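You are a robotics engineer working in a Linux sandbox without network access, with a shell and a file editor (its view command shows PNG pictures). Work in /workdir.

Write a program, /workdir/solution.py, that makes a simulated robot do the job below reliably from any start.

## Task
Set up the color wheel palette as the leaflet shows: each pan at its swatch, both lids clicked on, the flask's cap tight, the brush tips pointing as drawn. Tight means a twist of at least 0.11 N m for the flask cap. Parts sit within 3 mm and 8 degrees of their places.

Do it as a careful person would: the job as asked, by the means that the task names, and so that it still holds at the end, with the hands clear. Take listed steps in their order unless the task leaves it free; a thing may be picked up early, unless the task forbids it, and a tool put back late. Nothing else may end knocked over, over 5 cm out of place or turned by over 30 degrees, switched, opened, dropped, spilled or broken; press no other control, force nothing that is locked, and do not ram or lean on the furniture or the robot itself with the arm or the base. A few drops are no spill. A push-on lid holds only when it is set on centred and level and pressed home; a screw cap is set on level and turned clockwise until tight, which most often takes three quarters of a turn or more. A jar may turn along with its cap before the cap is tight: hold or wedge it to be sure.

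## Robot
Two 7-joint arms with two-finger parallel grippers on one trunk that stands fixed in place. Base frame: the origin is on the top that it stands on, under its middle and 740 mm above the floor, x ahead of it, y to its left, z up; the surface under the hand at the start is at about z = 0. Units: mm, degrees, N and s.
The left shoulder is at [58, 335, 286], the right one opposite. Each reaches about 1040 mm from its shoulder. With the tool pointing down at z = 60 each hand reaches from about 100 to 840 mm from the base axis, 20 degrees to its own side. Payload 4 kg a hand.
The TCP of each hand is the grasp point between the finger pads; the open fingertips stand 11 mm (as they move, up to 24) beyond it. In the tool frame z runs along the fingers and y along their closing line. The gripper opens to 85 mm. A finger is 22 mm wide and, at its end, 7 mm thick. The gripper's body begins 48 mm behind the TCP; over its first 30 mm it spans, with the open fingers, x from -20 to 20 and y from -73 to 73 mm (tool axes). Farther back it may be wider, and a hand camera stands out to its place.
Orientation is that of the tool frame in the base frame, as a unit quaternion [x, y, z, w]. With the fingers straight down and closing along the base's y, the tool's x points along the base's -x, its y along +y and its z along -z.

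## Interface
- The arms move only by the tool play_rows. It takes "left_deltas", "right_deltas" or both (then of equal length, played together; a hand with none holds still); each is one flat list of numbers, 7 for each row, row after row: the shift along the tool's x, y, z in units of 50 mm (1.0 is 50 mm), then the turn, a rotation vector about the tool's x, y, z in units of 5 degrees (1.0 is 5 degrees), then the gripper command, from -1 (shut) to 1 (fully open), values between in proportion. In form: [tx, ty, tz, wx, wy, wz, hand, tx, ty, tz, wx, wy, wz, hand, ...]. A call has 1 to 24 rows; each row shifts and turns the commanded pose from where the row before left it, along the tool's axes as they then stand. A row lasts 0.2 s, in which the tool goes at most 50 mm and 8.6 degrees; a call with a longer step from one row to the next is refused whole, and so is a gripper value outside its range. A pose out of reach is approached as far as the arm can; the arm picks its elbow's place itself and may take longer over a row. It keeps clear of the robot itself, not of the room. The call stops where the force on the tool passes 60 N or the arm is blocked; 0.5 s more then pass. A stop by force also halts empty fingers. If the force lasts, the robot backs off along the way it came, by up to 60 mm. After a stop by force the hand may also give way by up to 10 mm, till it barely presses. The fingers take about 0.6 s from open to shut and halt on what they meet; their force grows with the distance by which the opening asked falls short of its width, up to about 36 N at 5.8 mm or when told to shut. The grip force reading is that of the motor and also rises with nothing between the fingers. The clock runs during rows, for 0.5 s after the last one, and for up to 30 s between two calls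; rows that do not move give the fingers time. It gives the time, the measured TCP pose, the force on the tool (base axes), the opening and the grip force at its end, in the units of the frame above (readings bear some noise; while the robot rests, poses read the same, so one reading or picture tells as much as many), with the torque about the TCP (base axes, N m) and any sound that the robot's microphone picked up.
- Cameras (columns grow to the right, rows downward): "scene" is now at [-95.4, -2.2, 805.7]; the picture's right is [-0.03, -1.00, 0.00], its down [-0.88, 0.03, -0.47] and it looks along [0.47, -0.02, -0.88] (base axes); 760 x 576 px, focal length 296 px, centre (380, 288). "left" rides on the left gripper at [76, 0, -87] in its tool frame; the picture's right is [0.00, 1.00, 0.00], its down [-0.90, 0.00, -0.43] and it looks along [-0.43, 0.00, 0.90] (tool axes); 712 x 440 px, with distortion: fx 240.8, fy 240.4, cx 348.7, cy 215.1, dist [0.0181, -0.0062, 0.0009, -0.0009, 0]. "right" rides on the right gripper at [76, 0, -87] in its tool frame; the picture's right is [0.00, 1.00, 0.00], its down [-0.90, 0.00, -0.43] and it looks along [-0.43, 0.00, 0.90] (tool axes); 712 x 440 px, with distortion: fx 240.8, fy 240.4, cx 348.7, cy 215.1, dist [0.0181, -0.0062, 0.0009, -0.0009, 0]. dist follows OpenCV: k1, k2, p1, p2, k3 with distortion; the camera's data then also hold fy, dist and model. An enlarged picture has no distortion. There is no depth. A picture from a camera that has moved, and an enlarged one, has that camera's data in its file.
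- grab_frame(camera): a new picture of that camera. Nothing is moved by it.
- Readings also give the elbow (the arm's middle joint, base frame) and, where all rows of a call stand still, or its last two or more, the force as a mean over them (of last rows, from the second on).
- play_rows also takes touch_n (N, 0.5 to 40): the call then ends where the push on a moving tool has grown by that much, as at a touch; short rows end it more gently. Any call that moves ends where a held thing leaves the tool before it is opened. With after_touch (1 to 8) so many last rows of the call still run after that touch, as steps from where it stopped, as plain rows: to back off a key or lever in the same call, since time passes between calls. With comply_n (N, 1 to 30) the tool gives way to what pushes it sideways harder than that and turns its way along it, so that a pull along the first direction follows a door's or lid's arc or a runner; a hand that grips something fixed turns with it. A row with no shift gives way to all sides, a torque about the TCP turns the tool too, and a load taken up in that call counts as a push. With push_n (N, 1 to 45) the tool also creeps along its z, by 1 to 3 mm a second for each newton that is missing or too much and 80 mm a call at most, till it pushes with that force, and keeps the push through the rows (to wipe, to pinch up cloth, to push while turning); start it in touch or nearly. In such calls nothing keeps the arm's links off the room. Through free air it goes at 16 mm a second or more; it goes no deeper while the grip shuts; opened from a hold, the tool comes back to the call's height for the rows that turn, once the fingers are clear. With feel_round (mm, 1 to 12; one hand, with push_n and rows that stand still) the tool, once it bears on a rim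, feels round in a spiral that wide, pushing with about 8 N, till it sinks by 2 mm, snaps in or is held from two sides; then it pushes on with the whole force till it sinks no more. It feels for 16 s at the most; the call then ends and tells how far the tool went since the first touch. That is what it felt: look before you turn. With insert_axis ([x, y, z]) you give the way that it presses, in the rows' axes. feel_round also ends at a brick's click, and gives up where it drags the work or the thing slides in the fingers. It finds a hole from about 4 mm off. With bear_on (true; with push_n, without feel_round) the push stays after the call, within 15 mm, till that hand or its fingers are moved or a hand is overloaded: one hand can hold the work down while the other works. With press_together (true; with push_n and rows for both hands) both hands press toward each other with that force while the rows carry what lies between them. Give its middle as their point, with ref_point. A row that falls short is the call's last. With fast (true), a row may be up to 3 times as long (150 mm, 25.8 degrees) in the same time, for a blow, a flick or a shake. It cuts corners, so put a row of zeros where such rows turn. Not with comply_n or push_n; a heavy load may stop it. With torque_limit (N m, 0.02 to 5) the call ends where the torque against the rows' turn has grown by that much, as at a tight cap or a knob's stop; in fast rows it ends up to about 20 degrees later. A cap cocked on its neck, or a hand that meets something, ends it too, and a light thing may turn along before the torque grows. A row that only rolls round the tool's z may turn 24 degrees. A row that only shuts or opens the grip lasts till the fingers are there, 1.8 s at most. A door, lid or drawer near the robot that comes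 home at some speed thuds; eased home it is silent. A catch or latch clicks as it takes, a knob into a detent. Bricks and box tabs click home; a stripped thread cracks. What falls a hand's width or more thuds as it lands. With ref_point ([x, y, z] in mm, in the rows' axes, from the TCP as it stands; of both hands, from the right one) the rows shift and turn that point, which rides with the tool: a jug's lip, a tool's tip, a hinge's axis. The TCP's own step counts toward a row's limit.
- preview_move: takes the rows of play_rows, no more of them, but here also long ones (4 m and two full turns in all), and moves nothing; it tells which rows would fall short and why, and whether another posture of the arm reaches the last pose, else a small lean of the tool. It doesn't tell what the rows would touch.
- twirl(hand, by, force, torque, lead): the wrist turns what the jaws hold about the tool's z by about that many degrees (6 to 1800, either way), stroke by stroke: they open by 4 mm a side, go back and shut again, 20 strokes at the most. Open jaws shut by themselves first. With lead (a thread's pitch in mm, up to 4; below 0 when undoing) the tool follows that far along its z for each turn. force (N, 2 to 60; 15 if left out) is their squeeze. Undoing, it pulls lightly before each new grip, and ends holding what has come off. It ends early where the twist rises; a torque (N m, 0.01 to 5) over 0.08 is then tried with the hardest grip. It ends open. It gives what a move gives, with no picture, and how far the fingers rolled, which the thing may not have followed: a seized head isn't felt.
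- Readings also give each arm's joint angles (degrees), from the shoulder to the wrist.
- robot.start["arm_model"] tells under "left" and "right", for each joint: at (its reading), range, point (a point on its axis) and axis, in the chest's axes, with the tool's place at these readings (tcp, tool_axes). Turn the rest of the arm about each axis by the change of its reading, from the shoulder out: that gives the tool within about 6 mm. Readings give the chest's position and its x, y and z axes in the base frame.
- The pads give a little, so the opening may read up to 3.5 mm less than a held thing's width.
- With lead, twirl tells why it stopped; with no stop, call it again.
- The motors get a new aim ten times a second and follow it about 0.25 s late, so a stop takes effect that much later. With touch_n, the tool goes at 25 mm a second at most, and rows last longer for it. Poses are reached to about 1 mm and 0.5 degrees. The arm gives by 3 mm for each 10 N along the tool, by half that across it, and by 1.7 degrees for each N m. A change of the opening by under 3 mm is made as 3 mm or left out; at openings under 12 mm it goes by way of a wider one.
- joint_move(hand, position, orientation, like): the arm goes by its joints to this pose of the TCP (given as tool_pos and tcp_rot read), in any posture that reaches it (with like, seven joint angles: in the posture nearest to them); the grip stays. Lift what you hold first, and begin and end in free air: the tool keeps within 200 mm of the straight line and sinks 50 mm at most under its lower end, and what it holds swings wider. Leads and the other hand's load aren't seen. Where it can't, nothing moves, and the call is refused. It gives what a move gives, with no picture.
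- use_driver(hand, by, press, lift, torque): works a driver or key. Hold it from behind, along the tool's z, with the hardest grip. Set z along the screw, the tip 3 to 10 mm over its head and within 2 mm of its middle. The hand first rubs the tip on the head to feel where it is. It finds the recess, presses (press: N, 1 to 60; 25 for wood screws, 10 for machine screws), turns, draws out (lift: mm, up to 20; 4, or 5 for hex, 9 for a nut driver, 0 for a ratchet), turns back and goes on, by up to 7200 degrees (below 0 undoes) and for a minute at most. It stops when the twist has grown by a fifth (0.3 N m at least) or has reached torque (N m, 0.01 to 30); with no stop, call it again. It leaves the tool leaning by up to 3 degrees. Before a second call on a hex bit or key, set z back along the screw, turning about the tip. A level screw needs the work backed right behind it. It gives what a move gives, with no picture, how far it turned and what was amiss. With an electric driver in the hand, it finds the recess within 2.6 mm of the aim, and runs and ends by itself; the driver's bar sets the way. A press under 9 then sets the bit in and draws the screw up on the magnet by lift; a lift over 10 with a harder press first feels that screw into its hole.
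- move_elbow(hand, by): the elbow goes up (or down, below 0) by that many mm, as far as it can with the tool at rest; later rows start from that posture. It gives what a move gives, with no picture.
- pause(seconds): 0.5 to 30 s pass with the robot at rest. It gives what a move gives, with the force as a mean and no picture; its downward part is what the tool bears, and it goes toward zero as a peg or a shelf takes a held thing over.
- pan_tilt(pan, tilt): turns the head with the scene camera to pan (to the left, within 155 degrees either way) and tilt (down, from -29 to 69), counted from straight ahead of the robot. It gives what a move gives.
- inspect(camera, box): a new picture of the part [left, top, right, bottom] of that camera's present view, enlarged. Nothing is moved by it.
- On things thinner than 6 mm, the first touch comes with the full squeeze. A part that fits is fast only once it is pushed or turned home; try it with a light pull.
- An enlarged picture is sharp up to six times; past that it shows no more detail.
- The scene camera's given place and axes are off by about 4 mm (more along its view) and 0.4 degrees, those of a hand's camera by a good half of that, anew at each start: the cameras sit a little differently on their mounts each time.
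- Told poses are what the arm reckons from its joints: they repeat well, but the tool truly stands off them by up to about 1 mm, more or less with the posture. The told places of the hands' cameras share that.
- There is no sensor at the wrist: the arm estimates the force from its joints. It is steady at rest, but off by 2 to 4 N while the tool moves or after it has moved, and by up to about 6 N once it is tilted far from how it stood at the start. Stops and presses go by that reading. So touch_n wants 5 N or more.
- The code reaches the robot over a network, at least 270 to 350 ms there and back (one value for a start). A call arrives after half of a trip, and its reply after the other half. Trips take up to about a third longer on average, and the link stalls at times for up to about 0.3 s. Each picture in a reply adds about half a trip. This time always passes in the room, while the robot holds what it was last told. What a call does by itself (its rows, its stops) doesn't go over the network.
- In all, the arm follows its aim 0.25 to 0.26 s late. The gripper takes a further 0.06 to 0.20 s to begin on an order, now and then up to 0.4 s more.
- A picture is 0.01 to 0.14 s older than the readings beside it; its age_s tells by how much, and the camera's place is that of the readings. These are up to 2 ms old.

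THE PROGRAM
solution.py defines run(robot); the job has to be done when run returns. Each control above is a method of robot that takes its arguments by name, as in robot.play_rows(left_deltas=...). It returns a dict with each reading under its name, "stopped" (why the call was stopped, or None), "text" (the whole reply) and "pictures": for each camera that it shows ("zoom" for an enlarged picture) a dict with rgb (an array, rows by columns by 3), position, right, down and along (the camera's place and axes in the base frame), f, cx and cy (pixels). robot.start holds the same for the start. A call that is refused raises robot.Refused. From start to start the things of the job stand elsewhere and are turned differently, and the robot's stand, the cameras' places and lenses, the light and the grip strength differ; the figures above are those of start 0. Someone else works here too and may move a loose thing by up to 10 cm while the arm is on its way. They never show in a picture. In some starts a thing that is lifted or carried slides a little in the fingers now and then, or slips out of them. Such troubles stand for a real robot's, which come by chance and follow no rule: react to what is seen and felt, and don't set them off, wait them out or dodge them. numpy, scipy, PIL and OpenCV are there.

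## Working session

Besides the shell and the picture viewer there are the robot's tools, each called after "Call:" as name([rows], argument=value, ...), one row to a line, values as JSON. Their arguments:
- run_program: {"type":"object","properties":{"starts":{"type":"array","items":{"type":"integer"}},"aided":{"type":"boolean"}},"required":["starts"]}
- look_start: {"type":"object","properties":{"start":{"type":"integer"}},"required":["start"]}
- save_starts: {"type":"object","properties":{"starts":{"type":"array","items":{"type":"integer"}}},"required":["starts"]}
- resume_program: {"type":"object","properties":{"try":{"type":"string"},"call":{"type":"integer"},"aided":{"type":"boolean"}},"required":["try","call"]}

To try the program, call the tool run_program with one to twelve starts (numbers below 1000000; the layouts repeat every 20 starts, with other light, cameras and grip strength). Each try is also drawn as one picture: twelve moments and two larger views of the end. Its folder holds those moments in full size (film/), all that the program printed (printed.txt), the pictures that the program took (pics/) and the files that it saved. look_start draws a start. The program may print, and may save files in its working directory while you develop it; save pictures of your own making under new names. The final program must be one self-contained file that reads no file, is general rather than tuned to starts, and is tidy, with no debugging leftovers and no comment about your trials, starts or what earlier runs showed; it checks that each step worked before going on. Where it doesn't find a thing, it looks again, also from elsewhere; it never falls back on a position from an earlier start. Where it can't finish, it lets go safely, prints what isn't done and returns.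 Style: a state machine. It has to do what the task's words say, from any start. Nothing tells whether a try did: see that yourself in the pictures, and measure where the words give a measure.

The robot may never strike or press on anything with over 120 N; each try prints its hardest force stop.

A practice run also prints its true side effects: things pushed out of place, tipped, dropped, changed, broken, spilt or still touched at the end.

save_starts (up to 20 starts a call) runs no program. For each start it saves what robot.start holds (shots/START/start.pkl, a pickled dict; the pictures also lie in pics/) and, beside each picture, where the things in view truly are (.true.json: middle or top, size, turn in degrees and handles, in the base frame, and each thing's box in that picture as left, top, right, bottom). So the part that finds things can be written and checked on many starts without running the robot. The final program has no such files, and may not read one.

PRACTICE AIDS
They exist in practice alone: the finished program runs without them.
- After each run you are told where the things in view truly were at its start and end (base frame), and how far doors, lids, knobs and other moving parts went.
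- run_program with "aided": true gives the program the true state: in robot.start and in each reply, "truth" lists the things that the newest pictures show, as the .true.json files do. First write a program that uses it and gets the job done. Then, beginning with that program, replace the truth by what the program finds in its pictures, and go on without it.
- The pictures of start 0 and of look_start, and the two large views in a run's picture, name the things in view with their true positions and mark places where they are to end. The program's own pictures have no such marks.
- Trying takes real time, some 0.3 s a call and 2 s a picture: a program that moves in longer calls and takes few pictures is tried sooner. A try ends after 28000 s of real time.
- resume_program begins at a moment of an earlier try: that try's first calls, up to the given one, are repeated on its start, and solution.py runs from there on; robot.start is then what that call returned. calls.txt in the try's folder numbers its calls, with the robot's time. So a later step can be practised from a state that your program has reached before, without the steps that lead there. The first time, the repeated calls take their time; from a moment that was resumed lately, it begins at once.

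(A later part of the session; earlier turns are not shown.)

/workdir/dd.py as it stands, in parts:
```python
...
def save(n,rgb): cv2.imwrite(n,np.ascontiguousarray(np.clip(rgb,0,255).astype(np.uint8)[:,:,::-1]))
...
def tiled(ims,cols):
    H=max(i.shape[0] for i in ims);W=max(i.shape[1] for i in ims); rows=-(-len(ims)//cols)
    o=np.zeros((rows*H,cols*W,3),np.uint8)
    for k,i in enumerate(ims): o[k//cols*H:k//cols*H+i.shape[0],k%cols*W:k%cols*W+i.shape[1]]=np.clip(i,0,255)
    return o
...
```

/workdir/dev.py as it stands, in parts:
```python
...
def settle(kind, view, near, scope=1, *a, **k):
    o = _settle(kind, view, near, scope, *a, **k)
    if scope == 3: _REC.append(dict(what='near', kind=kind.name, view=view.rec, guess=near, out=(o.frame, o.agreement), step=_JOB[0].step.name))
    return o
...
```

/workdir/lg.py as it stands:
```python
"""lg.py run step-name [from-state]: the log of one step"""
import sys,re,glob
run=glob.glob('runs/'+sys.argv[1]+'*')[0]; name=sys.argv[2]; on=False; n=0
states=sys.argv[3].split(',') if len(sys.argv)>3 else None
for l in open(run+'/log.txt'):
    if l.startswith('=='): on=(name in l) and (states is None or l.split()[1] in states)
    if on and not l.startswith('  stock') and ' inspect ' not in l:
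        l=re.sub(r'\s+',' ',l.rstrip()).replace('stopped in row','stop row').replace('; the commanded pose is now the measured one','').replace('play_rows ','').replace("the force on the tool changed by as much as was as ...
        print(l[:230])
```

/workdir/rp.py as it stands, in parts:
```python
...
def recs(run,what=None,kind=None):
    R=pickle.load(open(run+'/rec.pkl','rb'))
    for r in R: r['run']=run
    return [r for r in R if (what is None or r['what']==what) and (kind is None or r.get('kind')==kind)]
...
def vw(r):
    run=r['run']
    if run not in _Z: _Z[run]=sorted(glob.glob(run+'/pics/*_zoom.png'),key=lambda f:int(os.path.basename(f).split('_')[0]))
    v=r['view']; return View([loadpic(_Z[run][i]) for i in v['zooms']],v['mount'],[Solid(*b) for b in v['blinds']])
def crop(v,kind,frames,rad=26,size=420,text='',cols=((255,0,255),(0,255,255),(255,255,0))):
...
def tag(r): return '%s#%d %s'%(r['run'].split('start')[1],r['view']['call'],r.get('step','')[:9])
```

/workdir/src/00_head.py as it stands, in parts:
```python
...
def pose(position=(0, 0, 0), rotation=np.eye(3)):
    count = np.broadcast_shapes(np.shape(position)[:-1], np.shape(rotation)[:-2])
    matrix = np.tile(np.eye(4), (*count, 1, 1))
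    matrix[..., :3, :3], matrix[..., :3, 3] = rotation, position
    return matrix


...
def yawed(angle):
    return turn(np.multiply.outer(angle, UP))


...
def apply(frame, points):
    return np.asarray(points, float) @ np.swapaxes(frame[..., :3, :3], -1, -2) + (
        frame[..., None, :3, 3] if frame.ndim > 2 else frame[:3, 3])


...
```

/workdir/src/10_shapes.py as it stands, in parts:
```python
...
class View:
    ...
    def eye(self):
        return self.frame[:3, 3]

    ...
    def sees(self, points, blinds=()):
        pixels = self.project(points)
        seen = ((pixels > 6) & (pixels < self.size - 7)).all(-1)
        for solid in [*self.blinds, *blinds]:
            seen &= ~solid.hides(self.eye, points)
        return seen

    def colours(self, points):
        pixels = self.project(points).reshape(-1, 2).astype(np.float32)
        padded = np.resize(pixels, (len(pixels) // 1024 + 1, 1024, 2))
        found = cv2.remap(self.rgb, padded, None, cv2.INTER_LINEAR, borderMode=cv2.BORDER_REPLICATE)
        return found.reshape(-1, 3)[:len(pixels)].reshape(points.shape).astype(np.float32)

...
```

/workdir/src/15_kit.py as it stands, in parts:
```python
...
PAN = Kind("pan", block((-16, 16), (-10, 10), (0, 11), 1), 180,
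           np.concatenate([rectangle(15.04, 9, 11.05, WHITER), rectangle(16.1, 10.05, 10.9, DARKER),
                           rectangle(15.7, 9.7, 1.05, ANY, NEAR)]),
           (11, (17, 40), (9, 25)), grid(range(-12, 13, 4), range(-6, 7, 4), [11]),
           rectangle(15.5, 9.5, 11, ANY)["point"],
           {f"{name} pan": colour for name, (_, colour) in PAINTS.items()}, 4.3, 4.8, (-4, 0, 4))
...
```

```bash
cd /workdir; cat dev.py rp.py dd.py ed.py
```

```text
# ================= dev hooks (never part of the final file)
import time as _time, pickle as _pickle, os as _os
np.set_printoptions(precision=2, suppress=True, linewidth=200)
_LOG = None; _T0 = _time.time(); _N = [0]; _JOB = [None]; _TRUTH = {}
def L(*a):
    global _LOG
    if _LOG is None: _LOG = open('log.txt', 'w')
    print(*a, file=_LOG, flush=True)
def P(f): return '%s r%s' % (f[:3, 3].round(2), turn_of(f[:3, :3]).round(1))
def PY(f): return '%s yaw %.1f tilt %.1f' % (f[:3, 3].round(2), yaw_of(f), tilt_of(f))
class _R:
    def __init__(s, r): s.r = r; s.start = r.start; s.Refused = r.Refused
    def __getattr__(s, name):
        def call(**k):
            _N[0] += 1
            try: o = getattr(s.r, name)(**k)
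            except s.r.Refused as e:
                L('   #%d %s REFUSED %s' % (_N[0], name, e)); raise
            if name in ('inspect', 'grab_frame'):
                _TRUTH['now'] = o.get('truth') or []
                L('   #%d %s %s %s' % (_N[0], name, k.get('camera'), k.get('box'))); return o
            h = k.get('hand') or ('left' if 'left_deltas' in k else 'right')
            if name == 'twirl': L('   keys', [k for k in o if not k.startswith(('left', 'right'))], repr(o.get('fingers rolled')))
            extra = [l for l in o['text'].split('\n') if not l.startswith(('left_', 'right_', 'chest', 'head', 'clock')) and 'joints allow' not in l]
            L('   #%d %s %s n%d %s p%s F%s w%.1f t%.0f %s' % (_N[0], name, h[0], len(k.get(h + '_deltas', [])) // 7, {a: b for a, b in k.items() if a in ('touch_n', 'push_n')} or '',
              o[h + '_tool_pos'], o[h + '_contact_force'], o[h + '_width'], o['clock'], ' | '.join(extra)[:400]))
            return o
        return call
def _truth(thing):
    best = None
    for t in _TRUTH.get('now', []):
        d = thing.middle - t['centre']
        if norm(d) < 25 and (best is None or norm(d) < norm(best[1])): best = (t['name'], d)
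    return 'vs %s %s' % (best[0][:10], best[1].round(1)) if best else ''
def _wrap(owner, name, after=None, before=None):
    f = getattr(owner, name) if owner else globals()[name]
    def g(*a, **k):
        if before: before(*a, **k)
        o = f(*a, **k)
        if after: after(o, *a, **k)
        return o
    if owner: setattr(owner, name, g)
    else: globals()[name] = g
for _s in State:
    if hasattr(Job, _s.name.lower()):
        _wrap(Job, _s.name.lower(), before=lambda job, _s=_s: L('== %s %s (real %.0f cpu %.0f)' % (_s.name, job.step.name if job.step else '', _time.time() - _T0, _time.process_time())))
_wrap(Job, 'count', before=lambda job, st, tr: L('!! SETBACK', st.name, tr))
_wrap(None, 'lens_mount', lambda o, *a: L('  mount', P(o[0]), 'wheel', PY(o[1]), 'miss %.2f' % o[2]))
_wrap(None, 'find_wheel', lambda o, *a: L('  find_wheel', None if o is None else PY(o)))
_wrap(None, 'plan_move', lambda o, arms, th, *a: L('  plan', o.arm.side, 'thing', PY(th.frame), 'agr %.2f odd %.2f' % (th.agreement, th.oddness), _truth(th), 'lean %.0f w %.0f/%.0f spin %.0f h %.0f' % (np.degrees(np.arcsin(o.grasp[2, 0])), o.width, o.opening, o.spin, o.height), 'q', o.posture.round()))
_wrap(None, 'aligned', lambda o, th, fr: L('  near', PY(th.frame), 'agr %.2f odd %.2f' % (th.agreement, th.oddness), 'moved', (o - fr)[:3, 3].round(1), '%.1f' % angle_between(o, fr), _truth(th)))
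_wrap(None, 'gripped', lambda o, kind, view, guess, tool, width: L('  held', (inv(tool) @ o[0])[:3, 3].round(2), 'dr', turn_of((inv(tool) @ o[0] @ inv(guess) @ tool)[:3, :3]).round(1), 'd', (inv(tool) @ o[0] - inv(tool) @ guess)[:3, 3].round(2), 'agr %.2f' % o[1]))
_fit = fit
def fit(model, views, guess, spread, *a, **k):
    o = _fit(model, views, guess, spread, *a, **k)
    if model is WHEEL: L('  wheel', PY(o[0]), 'agr %.2f' % o[1])
    return o
_wrap(Job, 'sight_held', lambda o, job: L('  off seat', P(inv(job.seat_of(job.step) @ job.plan.twist) @ job.arm.tool @ job.held)))
_wrap(Job, 'height_of_held', lambda o, job: L('  down', P(inv(job.seat_of(job.step) @ job.plan.twist) @ job.arm.tool @ job.held)))
_wrap(Job, 'sits', lambda o, job, step, view, *a: L('  sits', step.name, o[1], PY(inv(job.seat_of(step)) @ o[0].frame), 'agr %.2f unlike %.2f' % (o[0].agreement, o[0].unlike[step.tint])))
_wrap(Job, 'take_stock', lambda o, job, view: L('  stock', len(job.things), ' '.join('%s%s%.1f' % (min(t.unlike, key=t.unlike.get)[:4], t.middle.round().astype(int), t.merit) for t in job.things if view.sees(t.middle[None])[0]).replace('  ', ' ')))
_REC = []; _ZOOMS = [0]
def _looked(view, cam, frame, points, tiles=(1, 1), blinds=()):
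    n = tiles[0] * tiles[1]
    view.rec = dict(zooms=list(range(_ZOOMS[0], _ZOOMS[0] + n)), mount=cam.mount, blinds=[(b.frame, b.size, b.corner) for b in blinds], truth=_TRUTH.get('now'), call=_N[0])
    _ZOOMS[0] += n
_wrap(Camera, 'look', _looked)
_wrap(None, 'gripped', lambda o, kind, view, guess, tool, width: _REC.append(dict(what='held', kind=kind.name, view=view.rec, guess=guess, tool=tool, out=o, step=_JOB[0].step.name)))
_wrap(Job, 'run', before=lambda job: _JOB.__setitem__(0, job))
_wrap(Job, 'sits', lambda o, job, step, view, *a: _REC.append(dict(what='sits', kind=step.kind.name, view=view.rec, seat=job.seat_of(step), out=(o[0].frame, o[0].agreement), step=step.name, wheel=job.wheel, placed=[(b.frame, b.size, b.corner) for b in job.placed(step, step.under)])))
_wrap(Job, 'take_stock', lambda o, job, view: _REC.append(dict(what='stock', view=view.rec, wheel=job.wheel, things=[(t.kind.name, t.frame) for t in job.things])))
_settle = settle
def settle(kind, view, near, scope=1, *a, **k):
    o = _settle(kind, view, near, scope, *a, **k)
    if scope == 3: _REC.append(dict(what='near', kind=kind.name, view=view.rec, guess=near, out=(o.frame, o.agreement), step=_JOB[0].step.name))
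    return o
_run = run
def run(robot):
    try: _run(_R(robot))
    finally: _pickle.dump(_REC, open('rec.pkl', 'wb')); L('END real %.0f cpu %.0f' % (_time.time() - _T0, _time.process_time()))
"""dev: replay of recorded views"""
from dd import *
import sys
for f in sorted(glob.glob('src/*.py')): exec(open(f).read())
KN={k.name:k for k in KINDS}
_Z={}
def recs(run,what=None,kind=None):
    R=pickle.load(open(run+'/rec.pkl','rb'))
    for r in R: r['run']=run
    return [r for r in R if (what is None or r['what']==what) and (kind is None or r.get('kind')==kind)]
def allrecs(pre,what=None,kind=None): return [r for run in sorted(glob.glob('runs/'+pre+'*')) if os.path.exists(run+'/rec.pkl') for r in recs(run,what,kind)]
def vw(r):
    run=r['run']
    if run not in _Z: _Z[run]=sorted(glob.glob(run+'/pics/*_zoom.png'),key=lambda f:int(os.path.basename(f).split('_')[0]))
    v=r['view']; return View([loadpic(_Z[run][i]) for i in v['zooms']],v['mount'],[Solid(*b) for b in v['blinds']])
def crop(v,kind,frames,rad=26,size=420,text='',cols=((255,0,255),(0,255,255),(255,255,0))):
    c=apply(frames[0],UP*kind.body.size[2]/2); u=v.project(c); sc=size/(2*rad/v.grain(c))
    im=cv2.warpAffine(v.rgb,np.array([[sc,0,size/2-sc*u[0]],[0,sc,size/2-sc*u[1]]]),(size,size),flags=cv2.INTER_CUBIC)
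    for f,col in zip(frames,cols):
        if col is None: continue
        P,_,_,sh=v.visible(kind.model,f)
        for p in (v.project(P[sh])-u)*sc+size/2: cv2.circle(im,tuple(np.round(p*16).astype(int)),20,col,-1,cv2.LINE_AA,4)
    cv2.putText(im,text,(4,16),0,.5,(0,0,0),3); cv2.putText(im,text,(4,16),0,.5,(255,255,255),1)
    return im
def tag(r): return '%s#%d %s'%(r['run'].split('start')[1],r['view']['call'],r.get('step','')[:9])
"""dev: load the survey collections"""
import glob,json,pickle,cv2,numpy as np,os
np.set_printoptions(precision=2,suppress=True,linewidth=170)
def loadpic(png):
    d=json.load(open(png[:-4]+'.json')); d['rgb']=cv2.imread(png)[:,:,::-1].copy(); return d
def save(n,rgb): cv2.imwrite(n,np.ascontiguousarray(np.clip(rgb,0,255).astype(np.uint8)[:,:,::-1]))
RUNS=sorted(glob.glob('runs/010_*')+glob.glob('runs/011_*'))
def survey(run):
    F=sorted(glob.glob(run+'/pics/*_zoom.png')); o=pickle.load(open(run+'/c1.pkl','rb')); out={}; i=0; truth={}
    for k,v in o.items():
        out[k]=[loadpic(f) for f in F[i:i+len(v)]]; i+=len(v)
        for z in v:
            for t in (z['truth'] or []):
                key=(t['name'],round(t['centre'][0]/10),round(t['centre'][1]/10)); truth[key]=t
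    return out,list(truth.values())
def tiled(ims,cols):
    H=max(i.shape[0] for i in ims);W=max(i.shape[1] for i in ims); rows=-(-len(ims)//cols)
    o=np.zeros((rows*H,cols*W,3),np.uint8)
    for k,i in enumerate(ims): o[k//cols*H:k//cols*H+i.shape[0],k%cols*W:k%cols*W+i.shape[1]]=np.clip(i,0,255)
    return o
def mosaic(ps):
    f=ps[0]['f']; x0=min(-p['cx'] for p in ps); y0=min(-p['cy'] for p in ps)
    x1=max(p['rgb'].shape[1]-p['cx'] for p in ps); y1=max(p['rgb'].shape[0]-p['cy'] for p in ps)
    o=np.zeros((int(y1-y0),int(x1-x0),3),np.uint8)
    for p in ps: cv2.warpAffine(p['rgb'],np.float32([[1,0,-p['cx']-x0],[0,1,-p['cy']-y0]]),o.shape[1::-1],o,borderMode=cv2.BORDER_TRANSPARENT)
    return dict(ps[0],rgb=o,cx=-x0,cy=-y0)
def sub(f,a,b):
    s=open('src/'+f).read(); assert s.count(a)==1,(f,a,s.count(a)); open('src/'+f,'w').write(s.replace(a,b))
def subdef(f,start,end,new):
    s=open('src/'+f).read(); assert s.count(start)==1,(start,s.count(start)); i=s.index(start); j=s.index(end,i+len(start)) if end else len(s)
    open('src/'+f,'w').write(s[:i]+new+s[j:])
```

```bash
cd /workdir; python lg.py 016_start8 "violet" | head -40; grep -n "stock" runs/016_start8/log.txt | head -12 | cut -c1-900
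```

```text
== APPROACH violet pan (real 108 cpu 15)
 plan left thing [325.35 266.22 -0.73] yaw 71.5 tilt 20.4 agr 0.88 odd 0.14 vs violet who [-2. -5. -1.6] lean -0 w 20/34 spin -41 h 50 q [-68. 42. -78. 120. 25. 57. 86.]
 #142 l n3 p[251.1, -76.5, 163.4] F[0.3, -0.2, 0.3] w27.6 t234
 #143 l n1 p[251.2, -76.5, 163.3] F[0.4, -0.3, 0.5] w85.2 t236
 #144 joint_move l n0 p[344.3, 324.4, 164.3] F[0.5, -0.9, 0.4] w85.2 t241
 plan left thing [328.2 272.84 -0.35] yaw 71.5 tilt 0.0 agr 1.00 odd 0.14 vs violet who [ 0.2 -0.2 -0.9] lean -0 w 20/34 spin -41 h 50 q [-48. 32. -83. 127. 39. 56. 50.]
 #146 joint_move l n0 p[328.3, 272.6, 163.8] F[0.7, -0.3, -0.2] w85.2 t245
 plan left thing [328.41 273.08 -0.56] yaw 71.5 tilt 0.0 agr 1.00 odd 0.29 vs violet who [ 0.4 0.1 -1.1] lean -0 w 20/34 spin -41 h 50 q [-48. 32. -83. 127. 39. 56. 50.]
== GRASP violet pan (real 113 cpu 16)
 #148 l n5 p[327.9, 272.9, 48.4] F[0.8, -1.0, 1.5] w33.6 t247
 near [328.3 273.05 -0.34] yaw 71.4 tilt 0.0 agr 1.00 odd 0.57 moved [-0.1 -0. 0.2] 0.0 vs violet who [ 0.3 0.1 -0.8]
!! SETBACK GRASP it is not where it was seen
== RECOVER violet pan (real 114 cpu 16)
 #150 l n4 p[327.2, 273.3, 163.2] F[1.9, -0.1, -0.2] w33.6 t249
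 #151 l n1 p[327.9, 272.7, 163.2] F[2.1, 0.1, 0.2] w85.2 t251
== SEARCH violet pan (real 115 cpu 16)
 #152 joint_move l n0 p[375.4, 349.9, 220.0] F[1.4, -0.7, -0.5] w85.2 t257
 find_wheel None
 #157 joint_move l n0 p[300.0, 350.5, 220.0] F[1.3, 0.3, 0.1] w85.2 t262
 find_wheel None
 #162 joint_move l n0 p[300.4, 350.3, 219.7] F[0.9, -0.5, 0.9] w85.2 t267
 find_wheel None
 #167 joint_move l n0 p[350.6, 500.3, 280.2] F[0.5, -1.1, 1.2] w85.2 t273
 #168 pan_tilt r n0 p[350.1, -499.6, 279.8] F[-0.3, -0.5, 0.0] w85.2 t275
 #169 grab_frame scene None
 wheel [342.9 -74.85 25.56] yaw 0.2 tilt 0.1 agr 0.88
 wheel [343.05 -74.88 25.31] yaw 0.2 tilt 0.2 agr 0.87
 find_wheel [343.05 -74.88 25.31] yaw 0.2 tilt 0.2
 #176 joint_move r n0 p[375.0, 49.8, 219.8] F[-1.4, -2.9, -0.2] w85.2 t288
 wheel [339.41 -77.31 23.26] yaw -0.0 tilt 0.1 agr 0.92
 wheel [339.4 -77.37 23.11] yaw -0.0 tilt 0.2 agr 0.92
 find_wheel [339.4 -77.37 23.11] yaw -0.0 tilt 0.2
 #181 joint_move r n0 p[350.2, -499.7, 279.6] F[-0.7, -1.6, -0.5] w85.2 t298
 #182 joint_move l n0 p[300.5, 350.2, 220.2] F[0.1, 1.0, 1.4] w85.2 t314
 find_wheel None
 #187 joint_move l n0 p[299.8, -50.5, 219.9] F[0.3, 0.5, 0.7] w85.2 t324
 wheel [340.25 -76.69 22.95] yaw 0.1 tilt 0.1 agr 0.84
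 wheel [340.25 -76.7 22.95] yaw 0.1 tilt 0.2 agr 0.84
 find_wheel [340.25 -76.7 22.95] yaw 0.1 tilt 0.2
 #192 joint_move l n0 p[300.2, 350.0, 220.1] F[1.5, 0.4, -1.2] w85.2 t341
15:  stock 19 turq[244 97  9]1.0 umbe[233 290  9]1.0 ultr[369 150  9]1.0 viol[329 275  9]1.0 oran[417 164  9]1.0 sap [307 97  9]0.9 lemo[306 150  9]0.9 red [ 451 -333  24]0.9 rose[369 98  9]0.9 gree[ 495 -335  19]0.9 lid[ 281 -401  9]0.9 ochr[239 171  9]0.9 flas[ 390 -320  30]0.8 scar[432 98  9]0.8 gray[431 203  9]0.8 lid[ 299 -307  10]0.8 blac[369 202  9]0.8 cup[ 186 -312  13]0.7 cap[ 403 -379  10]0.9
56:  stock 19 gray[426 199 10]1.0 oran[412 161 10]0.9 rose[364 95 11]0.9 ultr[364 147 10]0.9 scar[426 95 10]0.9 blac[364 199  9]1.0
97:  stock 18 blac[365 199 10]1.0 rose[365 95 11]1.0 ultr[364 147 10]0.9 gray[427 199 10]0.9 oran[413 161 11]0.9
138:  stock 17 turq[240 94 10]1.0 ochr[235 168 11]1.0 lemo[302 147 11]0.9 umbe[232 289  5]0.9 sap [303 94 10]0.9
179:  stock 16 turq[240 94 11]1.0 lemo[302 147 11]1.0 blac[365 199 10]0.9 viol[328 273  5]0.9 rose[365 95 10]0.9 sap [302 95 11]0.9 ultr[365 147 10]0.9
220:  stock 15 turq[240 95 10]1.0 sap [303 95 10]0.9
261:  stock 14 blac[364 199 10]1.0 ultr[364 147 10]1.0 rose[364 95 10]0.9 sap [302 94 11]0.9 gray[426 199 10]0.9 viol[326 268  4]0.7
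302:  stock 13 blac[365 198 10]1.0 umbe[232 289  5]1.0 gray[427 199 10]1.0 viol[328 273  5]0.9
306:  stock 13 blac[365 199 10]1.0 umbe[232 289  5]0.9 viol[328 273  5]0.9 gray[427 199 10]1.0
323:  stock 13 rose[364 94 10]1.0 blac[364 198 10]1.0 gray[426 198 10]1.0 umbe[231 289  5]1.0 gray[328 273  5]0.7
330:  stock 13 gray[427 199 10]1.0 blac[365 198  9]1.0 umbe[232 289  5]1.0 gray[328 273  5]0.7
337:  stock 13 blac[365 198 10]1.0 umbe[232 289  5]0.9 gray[328 273  5]0.7 gray[427 199 10]1.0 sap [302 94 11]0.9Traceback (most recent call last):
  File "/workdir/lg.py", line 9, in <module>
    print(l[:230])
    ~~~~~^^^^^^^^^
BrokenPipeError: [Errno 32] Broken pipe
```

```bash
cd /workdir; cat > a1.py <<'E'
from rp import *
R=recs('runs/016_start8')
ims=[]
for r in R:
    if r['what'] in('stock','near') :
        v=vw(r); p=np.array([328,273,10.])
        if v.sees(p[None])[0] and len(ims)<15:
            th=settle(PAN,v,pose([328.3,273,-.3],yawed(71.5)),2)
            col=np.median(v.colours(apply(th.frame,PAN.spots)),0)
            print(r['view']['call'],v.eye.round(),col,np.percentile(v.colours(apply(th.frame,PAN.whites)).max(1),70),{k[:4]:round(x,2) for k,x in th.unlike.items() if x<0.8})
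            ims.append(crop(v,PAN,[th.frame],rad=40,size=280,text=tag(r),cols=[None]))
save('v/d5.png',tiled(ims,5))
E
python a1.py
```

```text
10 [-95.   0. 806.] [130.  46. 202.] 252.0 {'ultr': 0.57, 'viol': 0.1, 'rose': 0.65, 'gray': 0.54}
85 [229. 139. 252.] [102.   28.  155.5] 243.0 {'ultr': 0.7, 'viol': 0.19, 'rose': 0.75, 'gray': 0.52}
125 [292. 144. 253.] [113.   31.5 170.5] 252.9 {'ultr': 0.68, 'viol': 0.14, 'rose': 0.72, 'gray': 0.52}
145 [335. 287. 273.] [114.5  32.5 172. ] 255.0 {'ultr': 0.68, 'viol': 0.14, 'rose': 0.71, 'gray': 0.52}
147 [308. 201. 252.] [ 86.   21.  131.5] 231.9 {'ultr': 0.76, 'viol': 0.29, 'gray': 0.53}
149 [308. 202. 137.] [37.   7.5 62. ] 174.8 {'viol': 0.62, 'blac': 0.76, 'gray': 0.57}
156 [357. 327. 331.] [107.5  31.  164.5] 251.0 {'ultr': 0.68, 'viol': 0.17, 'rose': 0.74, 'gray': 0.52}
161 [304. 321. 332.] [110.  31. 165.] 240.0 {'ultr': 0.67, 'viol': 0.12, 'rose': 0.7, 'gray': 0.54}
166 [323. 331. 331.] [ 86.  21. 133.] 209.9 {'ultr': 0.7, 'viol': 0.2, 'rose': 0.76, 'gray': 0.56}
175 [-95.   0. 806.] [104.  32. 174.] 247.0 {'ultr': 0.59, 'viol': 0.15, 'rose': 0.74, 'gray': 0.52}
180 [348.  75. 329.] [106.   30.5 167. ] 240.0 {'ultr': 0.64, 'viol': 0.13, 'rose': 0.72, 'gray': 0.54}
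186 [298. 380. 332.] [ 78.  18. 121.] 196.9 {'ultr': 0.72, 'viol': 0.23, 'rose': 0.77, 'gray': 0.55}
196 [270. 346. 332.] [121.  35. 182.] 245.0 {'ultr': 0.64, 'viol': 0.06, 'rose': 0.66, 'gray': 0.54}
213 [406. 352. 331.] [ 88.5  21.5 134.5] 233.0 {'ultr': 0.76, 'viol': 0.28, 'gray': 0.53}
255 [378. 320. 332.] [ 98.   27.  149.5] 222.0 {'ultr': 0.67, 'viol': 0.14, 'rose': 0.72, 'gray': 0.58}
```

View /workdir/v/d5.png

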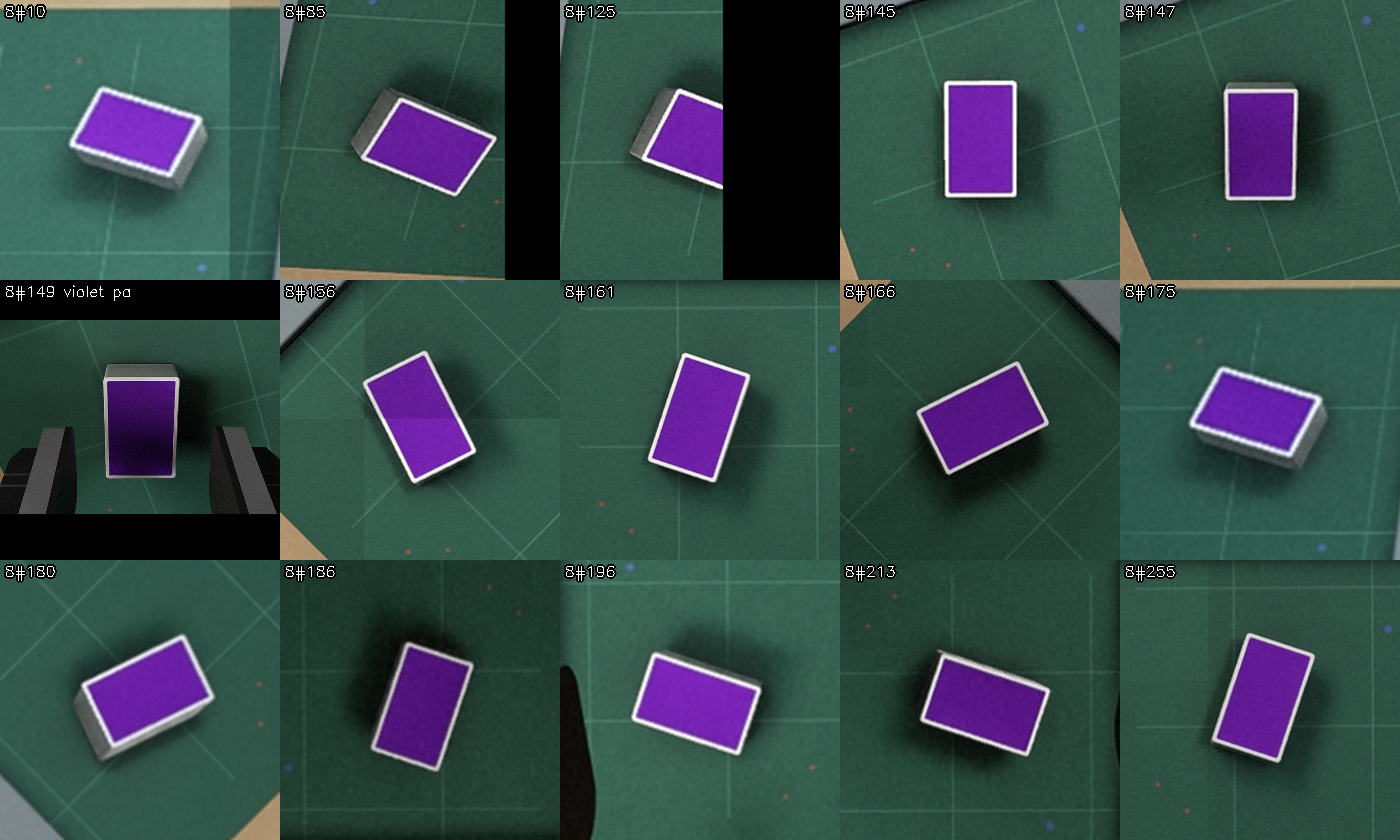

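```bash
cd /workdir; for s in 2 3 6; do python lg.py 016_start$s "green brush" APPROACH,SEARCH,GRASP,VERIFY,RECOVER 2>/dev/null| grep -v "wheel" | cut -c1-200 | head -40; echo; done
```

```text
== APPROACH green brush (real 403 cpu 41)
 plan right thing [ 485.84 -184.95 17.56] yaw -90.2 tilt 0.0 agr 0.97 odd 0.10 lean -0 w 10/24 spin 90 h 64 q [-19. 45. -65. 97. 44. 68. 32.]
 #418 r n2 p[340.7, 71.3, 161.8] F[1.0, -1.3, -0.5] w41.5 t784
 #419 r n1 p[340.8, 71.5, 161.7] F[0.8, -0.9, -0.5] w85.3 t785
 #420 joint_move r n0 p[486.2, -184.9, 164.4] F[0.5, -0.5, 0.6] w85.3 t791
 plan right thing [ 485.16 -185.03 17.72] yaw -90.2 tilt 0.0 agr 1.00 odd 0.08 lean -0 w 10/24 spin 90 h 64 q [-19. 45. -65. 97. 44. 68. 32.]
 #422 joint_move r n0 p[485.0, -184.8, 163.8] F[2.0, -1.2, -0.1] w85.3 t793
 plan right thing [ 485.25 -184.91 17.59] yaw -90.1 tilt 0.0 agr 1.00 odd 0.08 lean -0 w 10/24 spin 90 h 64 q [-19. 45. -65. 97. 44. 68. 32.]
 #424 joint_move r n0 p[485.0, -184.8, 163.9] F[2.1, -1.2, 0.0] w85.3 t795
 plan right thing [ 485.24 -184.96 17.44] yaw -90.1 tilt 0.0 agr 1.00 odd 0.07 lean -0 w 10/24 spin 90 h 64 q [-19. 45. -65. 97. 44. 68. 32.]
 #426 joint_move r n0 p[485.0, -184.8, 163.8] F[2.1, -1.2, -0.1] w85.3 t797
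 plan right thing [ 485.26 -184.94 17.6 ] yaw -90.1 tilt 0.0 agr 1.00 odd 0.07 lean -0 w 10/24 spin 90 h 64 q [-19. 45. -65. 97. 44. 68. 32.]
 #428 joint_move r n0 p[485.1, -184.9, 163.9] F[1.6, -0.9, -0.3] w85.3 t800
!! SETBACK APPROACH it is not seen twice in one place
== RECOVER green brush (real 413 cpu 44)
== SEARCH green brush (real 413 cpu 44)
 #430 joint_move r n0 p[375.7, -250.2, 220.0] F[0.3, -1.3, 0.3] w85.3 t807
== APPROACH green brush (real 419 cpu 46)
 plan right thing [ 485.57 -184.7 17.71] yaw -90.0 tilt 0.0 agr 0.99 odd 0.06 lean -0 w 10/24 spin 90 h 64 q [-19. 45. -65. 97. 44. 68. 32.]
 #435 joint_move r n0 p[485.2, -184.2, 163.9] F[0.0, -1.6, -0.3] w85.3 t815
 plan right thing [ 485.57 -184.7 17.71] yaw -90.0 tilt 0.0 agr 0.99 odd 0.06 lean -0 w 10/24 spin 90 h 64 q [-19. 45. -65. 97. 44. 68. 32.]
== GRASP green brush (real 422 cpu 47)
 #437 r n5 p[486.2, -185.3, 65.1] F[1.8, -1.1, -0.5] w23.5 t818
 near [ 485.34 -184.85 17.79] yaw -90.0 tilt 0.1 agr 0.90 odd 0.09 moved [-0.2 -0.1 0.1] 0.1
 #439 r n1 p[485.2, -184.2, 55.3] F[1.3, -1.6, 1.9] w23.5 t820
 #440 r n6 {'touch_n': 7.0} p[485.5, -184.9, 34.6] F[1.5, -2.3, 1.2] w23.5 t822
 #441 r n1 p[485.1, -185.1, 37.9] F[1.7, -1.8, 0.1] w23.5 t823
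 #442 r n1 p[485.1, -185.1, 37.9] F[1.6, -1.8, 0.0] w9.5 t824
== VERIFY green brush (real 432 cpu 48)
 #451 r n2 p[309.9, -97.7, 77.8] F[1.7, -1.3, 0.0] w16.3 t840
 sits green brush True [-0.04 0.15 -0.84] yaw -0.2 tilt 0.1 agr 0.95 unlike 0.10

== APPROACH green brush (real 465 cpu 43)
 plan right thing [ 435.89 -184.37 17.54] yaw -90.3 tilt 0.0 agr 0.97 odd 0.06 lean -0 w 10/24 spin 90 h 64 q [-22. 41. -68. 106. 42. 64. 28.]
 #509 r n2 p[292.1, 74.3, 162.3] F[1.2, -1.5, -1.1] w42.0 t949
 #510 r n1 p[292.2, 74.3, 162.2] F[1.4, -1.8, -1.0] w85.2 t951
 #511 joint_move r n0 p[435.9, -184.4, 163.4] F[1.5, -0.6, 1.0] w85.2 t955
 plan right thing [ 435.72 -184.19 17.72] yaw -90.2 tilt 0.0 agr 1.00 odd 0.04 lean -0 w 10/24 spin 90 h 64 q [-21. 41. -68. 106. 42. 64. 28.]
 #513 joint_move r n0 p[435.9, -184.2, 163.6] F[1.4, -0.7, 1.0] w85.2 t957
 plan right thing [ 435.7 -184.19 17.8 ] yaw -90.2 tilt 0.0 agr 1.00 odd 0.03 lean -0 w 10/24 spin 90 h 64 q [-21. 41. -68. 106. 42. 64. 28.]
 #515 joint_move r n0 p[435.9, -184.2, 163.6] F[1.4, -0.7, 1.1] w85.2 t960
 plan right thing [ 435.65 -184.17 17.81] yaw -90.2 tilt 0.0 agr 1.00 odd 0.02 lean -0 w 10/24 spin 90 h 64 q [-21. 41. -68. 106. 42. 64. 28.]
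 #517 joint_move r n0 p[435.9, -184.2, 163.6] F[1.3, -0.6, 0.9] w85.2 t962
 plan right thing [ 435.66 -184.18 17.65] yaw -90.2 tilt 0.0 agr 1.00 odd 0.05 lean -0 w 10/24 spin 90 h 64 q [-21. 41. -68. 106. 42. 64. 28.]
 #519 joint_move r n0 p[435.9, -184.2, 163.6] F[1.4, -0.6, 0.9] w85.2 t964
!! SETBACK APPROACH it is not seen twice in one place
== RECOVER green brush (real 476 cpu 46)
== SEARCH green brush (real 476 cpu 46)
 #521 joint_move r n0 p[374.7, -250.1, 220.0] F[1.6, -3.6, 0.1] w85.2 t970
== APPROACH green brush (real 480 cpu 47)
 plan right thing [ 436.06 -184.29 18.4 ] yaw -89.9 tilt 0.0 agr 1.00 odd 0.04 lean -0 w 10/24 spin 90 h 64 q [-21. 41. -68. 106. 42. 64. 28.]
 #526 joint_move r n0 p[436.1, -184.3, 164.0] F[1.4, -1.0, -1.3] w85.2 t977
 plan right thing [ 436.06 -184.29 18.4 ] yaw -89.9 tilt 0.0 agr 1.00 odd 0.04 lean -0 w 10/24 spin 90 h 64 q [-21. 41. -68. 106. 42. 64. 28.]
== GRASP green brush (real 483 cpu 47)
 #528 r n5 p[435.9, -183.8, 65.7] F[1.3, -2.1, -0.4] w24.0 t980
 near [ 435.71 -184.25 17.79] yaw -90.1 tilt 0.0 agr 0.98 odd 0.15 moved [-0.4 0. -0.6] 0.2
 #530 r n1 p[435.3, -183.9, 55.2] F[1.4, -1.5, 0.9] w24.0 t981
 #531 r n6 {'touch_n': 7.0} p[436.0, -184.5, 34.7] F[2.7, -2.2, -0.1] w24.0 t983
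 #532 r n1 p[436.1, -184.1, 37.6] F[2.0, -1.1, -0.6] w24.0 t984
 #533 r n1 p[436.1, -184.1, 37.6] F[1.9, -1.1, -0.8] w9.6 t986
== VERIFY green brush (real 493 cpu 48)
 #542 r n2 p[259.5, -97.1, 78.0] F[1.0, -1.1, -0.6] w16.8 t1001
 sits green brush True [ 0.32 0.24 -0.68] yaw 0.6 tilt 0.0 agr 0.95 unlike 0.06

== APPROACH green brush (real 431 cpu 40)
 plan right thing [ 485.3 -186.45 17.72] yaw -90.3 tilt 0.0 agr 0.97 odd 0.03 lean -0 w 10/24 spin 90 h 65 q [-19. 45. -65. 97. 44. 68. 32.]
 #467 r n2 p[340.4, 73.5, 162.1] F[0.6, -0.5, -1.9] w42.0 t864
 #468 r n1 p[340.4, 73.5, 161.8] F[0.6, -0.5, -1.5] w85.2 t865
 #469 joint_move r n0 p[485.5, -186.5, 164.7] F[-1.2, -0.2, -1.7] w85.2 t870
 plan right thing [ 484.96 -186.37 17.93] yaw -90.1 tilt 0.0 agr 1.00 odd 0.04 lean -0 w 10/24 spin 90 h 65 q [-19. 45. -65. 97. 44. 68. 32.]
 #471 joint_move r n0 p[485.4, -186.2, 164.6] F[-1.3, -0.2, -1.7] w85.2 t873
 plan right thing [ 484.93 -186.3 17.8 ] yaw -90.2 tilt 0.0 agr 1.00 odd 0.03 lean -0 w 10/24 spin 90 h 65 q [-19. 45. -65. 97. 44. 68. 32.]
 #473 joint_move r n0 p[485.4, -186.3, 164.6] F[-1.3, -0.2, -1.7] w85.2 t875
 plan right thing [ 484.94 -186.3 17.81] yaw -90.1 tilt 0.0 agr 1.00 odd 0.02 lean -0 w 10/24 spin 90 h 65 q [-19. 45. -65. 97. 44. 68. 32.]
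 #475 joint_move r n0 p[485.4, -186.3, 164.6] F[-1.2, -0.2, -1.8] w85.2 t877
 plan right thing [ 484.86 -186.29 17.91] yaw -90.2 tilt 0.0 agr 1.00 odd 0.02 lean -0 w 10/24 spin 90 h 65 q [-19. 45. -65. 97. 44. 68. 32.]
 #477 joint_move r n0 p[485.4, -186.2, 164.6] F[-1.3, -0.2, -1.7] w85.2 t879
!! SETBACK APPROACH it is not seen twice in one place
== RECOVER green brush (real 440 cpu 43)
== SEARCH green brush (real 440 cpu 43)
 #479 joint_move r n0 p[375.4, -250.3, 220.4] F[1.8, 1.6, -0.7] w85.2 t885
== APPROACH green brush (real 445 cpu 44)
 plan right thing [ 484.94 -185.77 17.7 ] yaw -89.9 tilt 0.0 agr 0.99 odd 0.04 lean -0 w 10/24 spin 90 h 65 q [-19. 45. -65. 97. 44. 68. 32.]
 #484 joint_move r n0 p[485.0, -185.8, 163.7] F[-0.5, 1.1, -1.2] w85.2 t892
 plan right thing [ 484.94 -185.77 17.7 ] yaw -89.9 tilt 0.0 agr 0.99 odd 0.04 lean -0 w 10/24 spin 90 h 65 q [-19. 45. -65. 97. 44. 68. 32.]
== GRASP green brush (real 447 cpu 45)
 #486 r n5 p[484.4, -185.2, 65.1] F[0.5, -0.2, -0.6] w23.2 t895
 near [ 484.48 -186.38 18.13] yaw -90.2 tilt 0.0 agr 0.95 odd 0.12 moved [-0.5 -0.6 0.4] 0.3
 #488 r n1 p[484.4, -186.3, 55.7] F[-0.3, -0.3, 0.8] w23.2 t897
 #489 r n6 {'touch_n': 7.0} p[484.7, -186.2, 35.0] F[0.1, 0.7, -0.1] w23.2 t899
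 #490 r n1 p[484.1, -186.7, 38.3] F[0.1, 1.2, -2.6] w23.2 t900
 #491 r n1 p[484.1, -186.6, 38.2] F[-0.4, 0.1, -2.4] w9.6 t901
== VERIFY green brush (real 458 cpu 45)
 #500 r n1 p[312.3, -98.2, 75.8] F[-0.6, -0.2, -2.9] w16.4 t917
 sits green brush False [-1.02 0.22 -3.96] yaw 0.1 tilt 5.2 agr 0.88 unlike 0.01
!! SETBACK VERIFY it does not sit in its seat
== RECOVER green brush (real 459 cpu 45)
 #502 r n3 p[312.4, -98.9, 163.7] F[-1.0, 0.0, -1.8] w16.4 t919
 #503 r n1 p[312.2, -98.5, 163.4] F[-1.0, 0.0, -1.6] w85.2 t921
== SEARCH green brush (real 460 cpu 45)
 #504 joint_move r n0 p[375.7, -150.4, 220.7] F[-1.1, -0.6, -3.0] w85.2 t924
== APPROACH green brush (real 464 cpu 46)
 plan left thing [308.31 -98.8 29.1 ] yaw -0.0 tilt 0.0 agr 0.98 odd 0.00 lean -0 w 10/18 spin -0 h 64 q [ 27. 48. -62. 87. 44. 71. 85.]
 #509 joint_move r n0 p[349.9, -499.9, 279.9] F[0.6, 0.4, -1.6] w85.2 t931
```

```bash
cd /workdir; python lg.py 016_start7 "umber" 2>/dev/null| grep -v "wheel" | cut -c1-220 | head -120
```

```text
== APPROACH umber pan (real 219 cpu 26)
!! SETBACK APPROACH no hand can bring it to its place
== RECOVER umber pan (real 219 cpu 26)
 #285 l n3 p[384.8, 201.8, 162.7] F[0.3, 1.1, 0.9] w26.8 t476
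 #286 l n1 p[384.6, 201.8, 162.4] F[0.3, 1.2, 1.0] w85.1 t477
== SEARCH umber pan (real 220 cpu 26)
 #287 joint_move l n0 p[224.5, 450.0, 220.2] F[1.0, 2.0, 1.0] w85.1 t491
== CHOOSE umber pan (real 225 cpu 27)
== APPROACH umber pan (real 225 cpu 27)
 plan left thing [108.83 400.8 -0.86] yaw 167.9 tilt 0.0 agr 1.00 odd 0.04 lean 40 w 32/46 spin -78 h 50 q [-114. 51. -67. 109. 24. 86. 134.]
 #292 joint_move l n0 p[136.1, 528.4, 164.0] F[0.3, 0.9, -1.1] w85.1 t496
 plan left thing [108.83 400.8 -0.86] yaw 167.9 tilt 0.0 agr 1.00 odd 0.04 vs umber whol [-1.2 -0.2 -1.4] lean 40 w 32/46 spin -78 h 50 q [-114. 51. -67. 109. 24. 86. 134.]
== GRASP umber pan (real 227 cpu 27)
 #294 l n7 p[115.2, 433.1, 46.4] F[0.9, 1.6, -1.2] w46.4 t499
 near [109.14 400.78 -0.4 ] yaw 168.0 tilt 0.0 agr 1.00 odd 0.00 moved [ 0.3 -0. 0.5] 0.0 vs umber whol [-0.9 -0.2 -0.9]
 #296 l n1 p[113.7, 423.9, 37.3] F[2.9, 3.7, -1.2] w46.4 t501
 #297 l n6 {'touch_n': 7.0} p[112.5, 413.5, 23.9] F[2.7, 1.7, 1.3] w46.4 t503 stop row 6 (left hand): TOUCH
 #298 l n1 p[112.4, 415.6, 26.0] F[2.0, 2.3, 0.5] w46.4 t504
 #299 l n1 p[112.2, 415.4, 26.2] F[1.5, 2.2, 0.1] w31.9 t506
== CARRY umber pan (real 230 cpu 27)
 #300 l n5 p[111.9, 415.8, 76.9] F[1.2, 1.9, -1.2] w31.9 t508
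 #301 l n16 p[354.0, 212.4, 76.7] F[-0.2, 0.8, 0.8] w31.9 t512
== SEAT umber pan (real 233 cpu 27)
 held [-4.51 0.16 30.49] dr [-0. -1.7 0. ] d [1.22 0.16 0.53] agr 1.00
 off seat [ 1.02 1.41 27.27] r[-1.5 -0.1 0.2]
!! SETBACK SEAT it has slid too far in the fingers
== RECOVER umber pan (real 233 cpu 27)
 #303 l n1 p[353.8, 212.6, 76.9] F[0.2, 0.9, 1.0] w31.9 t514
 #304 l n16 p[199.2, 341.8, 76.6] F[2.3, 2.0, -0.9] w0.0 t516 stop row 11 (left hand): the held thing left the tool
!! SETBACK RECOVER it slipped out of the fingers
== RECOVER umber pan (real 235 cpu 27)
 #305 l n1 p[198.9, 342.3, 76.6] F[2.8, 1.9, -1.4] w8.0 t518
 #306 l n3 p[198.8, 342.1, 158.3] F[1.2, 2.6, 1.2] w8.0 t520
 #307 l n1 p[199.0, 341.6, 158.3] F[1.2, 2.3, 1.5] w85.1 t522
== SEARCH umber pan (real 236 cpu 27)
 #308 joint_move l n0 p[300.2, 350.5, 219.8] F[-1.3, 0.7, -0.3] w85.1 t525
== CHOOSE umber pan (real 240 cpu 28)
== APPROACH umber pan (real 240 cpu 28)
 plan left thing [169.82 263.57 -0.45] yaw 146.1 tilt 0.0 agr 1.00 odd 0.01 lean 40 w 32/46 spin -56 h 50 q [-81. 53. -75. 119. 19. 74. 115.]
 #313 joint_move l n0 p[242.7, 371.9, 164.3] F[0.7, 3.7, 0.4] w85.1 t531
 plan left thing [169.82 263.57 -0.45] yaw 146.1 tilt 0.0 agr 1.00 odd 0.01 vs umber whol [-1.2 0.6 -1. ] lean 40 w 32/46 spin -56 h 50 q [-81. 53. -75. 119. 19. 74. 115.]
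== GRASP umber pan (real 243 cpu 29)
 #315 l n7 p[187.6, 290.2, 46.5] F[1.8, 4.4, 0.3] w46.0 t535
 near [170.35 263.68 -0.58] yaw 146.0 tilt 0.0 agr 1.00 odd 0.05 moved [ 0.5 0.1 -0.1] 0.1 vs umber whol [-0.6 0.7 -1.1]
 #317 l n1 p[183.6, 283.4, 37.0] F[2.3, 2.6, 0.0] w46.0 t537
 #318 l n6 {'touch_n': 7.0} p[177.6, 274.4, 23.6] F[-0.8, 1.0, -0.7] w46.0 t539 stop row 6 (left hand): TOUCH
 #319 l n1 p[179.0, 276.2, 26.4] F[0.3, 0.2, -1.7] w46.0 t540
 #320 l n1 p[178.9, 276.1, 26.5] F[0.2, 0.6, -0.9] w31.9 t542
== CARRY umber pan (real 246 cpu 29)
 #321 l n5 p[178.9, 275.9, 77.1] F[-0.6, 2.6, -1.7] w31.9 t543
 #322 l n12 p[353.8, 210.9, 76.9] F[0.9, 2.9, -0.4] w31.9 t547
== SEAT umber pan (real 248 cpu 29)
 held [-5.41 -0.14 30.15] dr [ 0.1 1.1 -0.2] d [ 0.44 -0.14 -0.28] agr 0.99
 off seat [-0.72 0.53 27.37] r[ 1.4 -0.2 0.1]
!! SETBACK SEAT it has slid too far in the fingers
== RECOVER umber pan (real 248 cpu 30)
 #324 l n1 p[354.3, 210.8, 77.3] F[0.9, 3.3, -0.2] w31.9 t548
 #325 l n12 p[178.9, 275.4, 76.6] F[2.6, 1.4, -1.5] w31.9 t552
 #326 l n20 {'touch_n': 7.0} p[179.7, 274.9, 26.3] F[1.9, 0.5, 0.9] w31.9 t556 stop row 19 (left hand): TOUCH
 #327 l n1 p[179.6, 275.0, 26.3] F[1.7, 0.6, 0.1] w38.8 t558
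 #328 l n4 p[178.7, 274.4, 156.9] F[2.1, 3.0, -0.3] w38.8 t559
 #329 l n1 p[178.7, 275.0, 157.7] F[2.1, 2.9, 0.8] w85.1 t561
== SEARCH umber pan (real 254 cpu 30)
 #330 joint_move l n0 p[300.0, 250.0, 220.0] F[0.0, 3.0, -0.8] w85.1 t564
== CHOOSE umber pan (real 258 cpu 31)
== APPROACH umber pan (real 258 cpu 31)
 plan left thing [169.9 262.99 -0.58] yaw 145.9 tilt 0.0 agr 1.00 odd 0.01 vs umber whol [-1.1 -0. -1.1] lean 40 w 32/46 spin -56 h 50 q [-81. 53. -75. 119. 19. 74. 115.]
 #335 joint_move l n0 p[243.0, 371.3, 164.0] F[0.5, 2.5, 0.7] w85.1 t571
 plan left thing [170.08 262.82 -0.53] yaw 145.8 tilt 0.0 agr 1.00 odd 0.02 vs umber whol [-0.9 -0.2 -1. ] lean 40 w 32/46 spin -56 h 50 q [-81. 53. -75. 119. 19. 74. 115.]
== GRASP umber pan (real 260 cpu 31)
 #337 l n7 p[187.8, 288.8, 46.6] F[1.7, 2.1, -0.6] w46.4 t574
 near [170.45 262.64 -0.7 ] yaw 145.9 tilt 0.0 agr 1.00 odd 0.04 moved [ 0.4 -0.2 -0.2] 0.1 vs umber whol [-0.5 -0.4 -1.2]
 #339 l n1 p[184.1, 282.7, 36.5] F[2.1, 2.2, -1.4] w46.4 t576
 #340 l n6 {'touch_n': 7.0} p[177.3, 273.1, 23.7] F[-0.8, 2.3, 1.7] w46.4 t578 stop row 6 (left hand): TOUCH
 #341 l n1 p[179.4, 275.1, 26.4] F[0.7, 2.7, -0.7] w46.4 t580
 #342 l n1 p[179.3, 275.2, 26.4] F[0.6, 2.7, -0.5] w31.9 t581
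== CARRY umber pan (real 264 cpu 32)
 #343 l n5 p[179.7, 275.6, 76.7] F[0.8, 0.4, -3.1] w31.9 t583
 #344 l n12 p[354.6, 213.1, 76.7] F[-0.9, 2.1, -0.5] w31.9 t586
== SEAT umber pan (real 266 cpu 32)
 held [-4.61 -0.28 30.36] dr [-0.2 1.3 0.2] d [ 1. -0.28 -0.28] agr 0.99
 off seat [ 1.22 0.27 27.3 ] r[ 1.1 0.1 -0.1]
!! SETBACK SEAT it has slid too far in the fingers
== RECOVER umber pan (real 267 cpu 32)
 #346 l n1 p[354.8, 212.9, 77.5] F[-0.4, 2.5, -0.4] w31.9 t588
 #347 l n12 p[179.2, 275.2, 76.8] F[2.7, 2.0, -0.2] w31.9 t591
 #348 l n20 {'touch_n': 7.0} p[180.1, 274.9, 26.2] F[0.3, 1.4, 0.8] w31.9 t596 stop row 19 (left hand): TOUCH
 #349 l n1 p[179.9, 275.0, 26.2] F[0.1, 1.6, 0.0] w38.8 t598
 #350 l n4 p[179.3, 274.4, 157.4] F[-0.4, 1.6, -2.2] w38.8 t599
 #351 l n1 p[179.7, 274.8, 157.0] F[-0.6, 1.6, -1.9] w85.1 t601
== SEARCH umber pan (real 272 cpu 32)
 #352 joint_move l n0 p[225.3, 149.9, 220.3] F[0.3, 1.7, -0.4] w85.1 t606
== CHOOSE umber pan (real 276 cpu 32)
== APPROACH umber pan (real 276 cpu 32)
 plan left thing [170.2 263.53 -1.01] yaw 145.5 tilt 0.0 agr 1.00 odd 0.03 vs umber whol [-1.8 1.5 -1.5] lean 40 w 32/46 spin -55 h 50 q [-80. 53. -74. 118. 19. 74. 116.]
 #357 joint_move l n0 p[243.9, 371.2, 164.1] F[1.0, 2.9, -0.1] w85.1 t614
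 plan left thing [170.43 262.27 -0.54] yaw 145.5 tilt 0.0 agr 1.00 odd 0.02 vs umber whol [-1.6 0.3 -1. ] lean 40 w 32/46 spin -55 h 50 q [-80. 53. -74. 119. 19. 74. 115.]
== GRASP umber pan (real 279 cpu 33)
 #359 l n7 p[188.5, 288.8, 46.6] F[1.2, 2.2, -0.9] w46.0 t617
 near [170.56 262.56 -0.63] yaw 145.5 tilt 0.0 agr 1.00 odd 0.04 moved [ 0.1 0.3 -0.1] 0.1 vs umber whol [-1.4 0.6 -1.1]
 #361 l n1 p[183.9, 281.8, 37.0] F[0.2, 1.7, 0.2] w46.0 t619
 #362 l n5 {'touch_n': 7.0} p[178.9, 273.4, 23.6] F[0.2, 1.2, 1.3] w46.4 t621 stop row 5 (left hand): TOUCH
 #363 l n1 p[179.4, 274.8, 26.1] F[-0.3, 1.8, 0.0] w46.4 t622
 #364 l n1 p[179.1, 274.7, 26.3] F[-0.2, 2.2, 1.0] w31.9 t623
== CARRY umber pan (real 282 cpu 33)
 #365 l n5 p[178.5, 275.1, 76.6] F[0.6, 2.4, -1.6] w31.9 t625
 #366 l n12 p[353.9, 211.7, 76.9] F[-1.6, 2.9, -0.9] w31.9 t628
== SEAT umber pan (real 285 cpu 33)
 held [-5.86 0.27 30.36] dr [ 0. -0.4 -0. ] d [0.35 0.27 0.24] agr 1.00
 off seat [ 0.12 0.4 26.93] r[-0.1 0.4 0. ]
!! SETBACK SEAT it has slid too far in the fingers
== RECOVER umber pan (real 285 cpu 33)
 #368 l n1 p[353.7, 211.8, 76.6] F[-1.6, 2.9, -1.2] w31.9 t630
 #369 l n12 p[179.0, 275.3, 76.6] F[1.0, 2.5, -0.8] w31.9 t633
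 #370 l n20 {'touch_n': 7.0} p[178.0, 274.4, 26.3] F[0.8, 1.1, -0.3] w31.9 t638 stop row 19 (left hand): TOUCH
 #371 l n1 p[178.0, 274.4, 26.3] F[0.7, 1.3, -1.1] w38.8 t640
 #372 l n4 p[178.1, 274.4, 157.0] F[1.4, 2.7, -2.0] w38.8 t641
 #373 l n1 p[178.2, 274.6, 157.3] F[1.4, 2.6, -1.9] w85.1 t643
== SEARCH umber pan (real 291 cpu 33)
 #374 joint_move l n0 p[224.9, 250.3, 219.7] F[1.1, 1.8, -0.5] w85.1 t646
```

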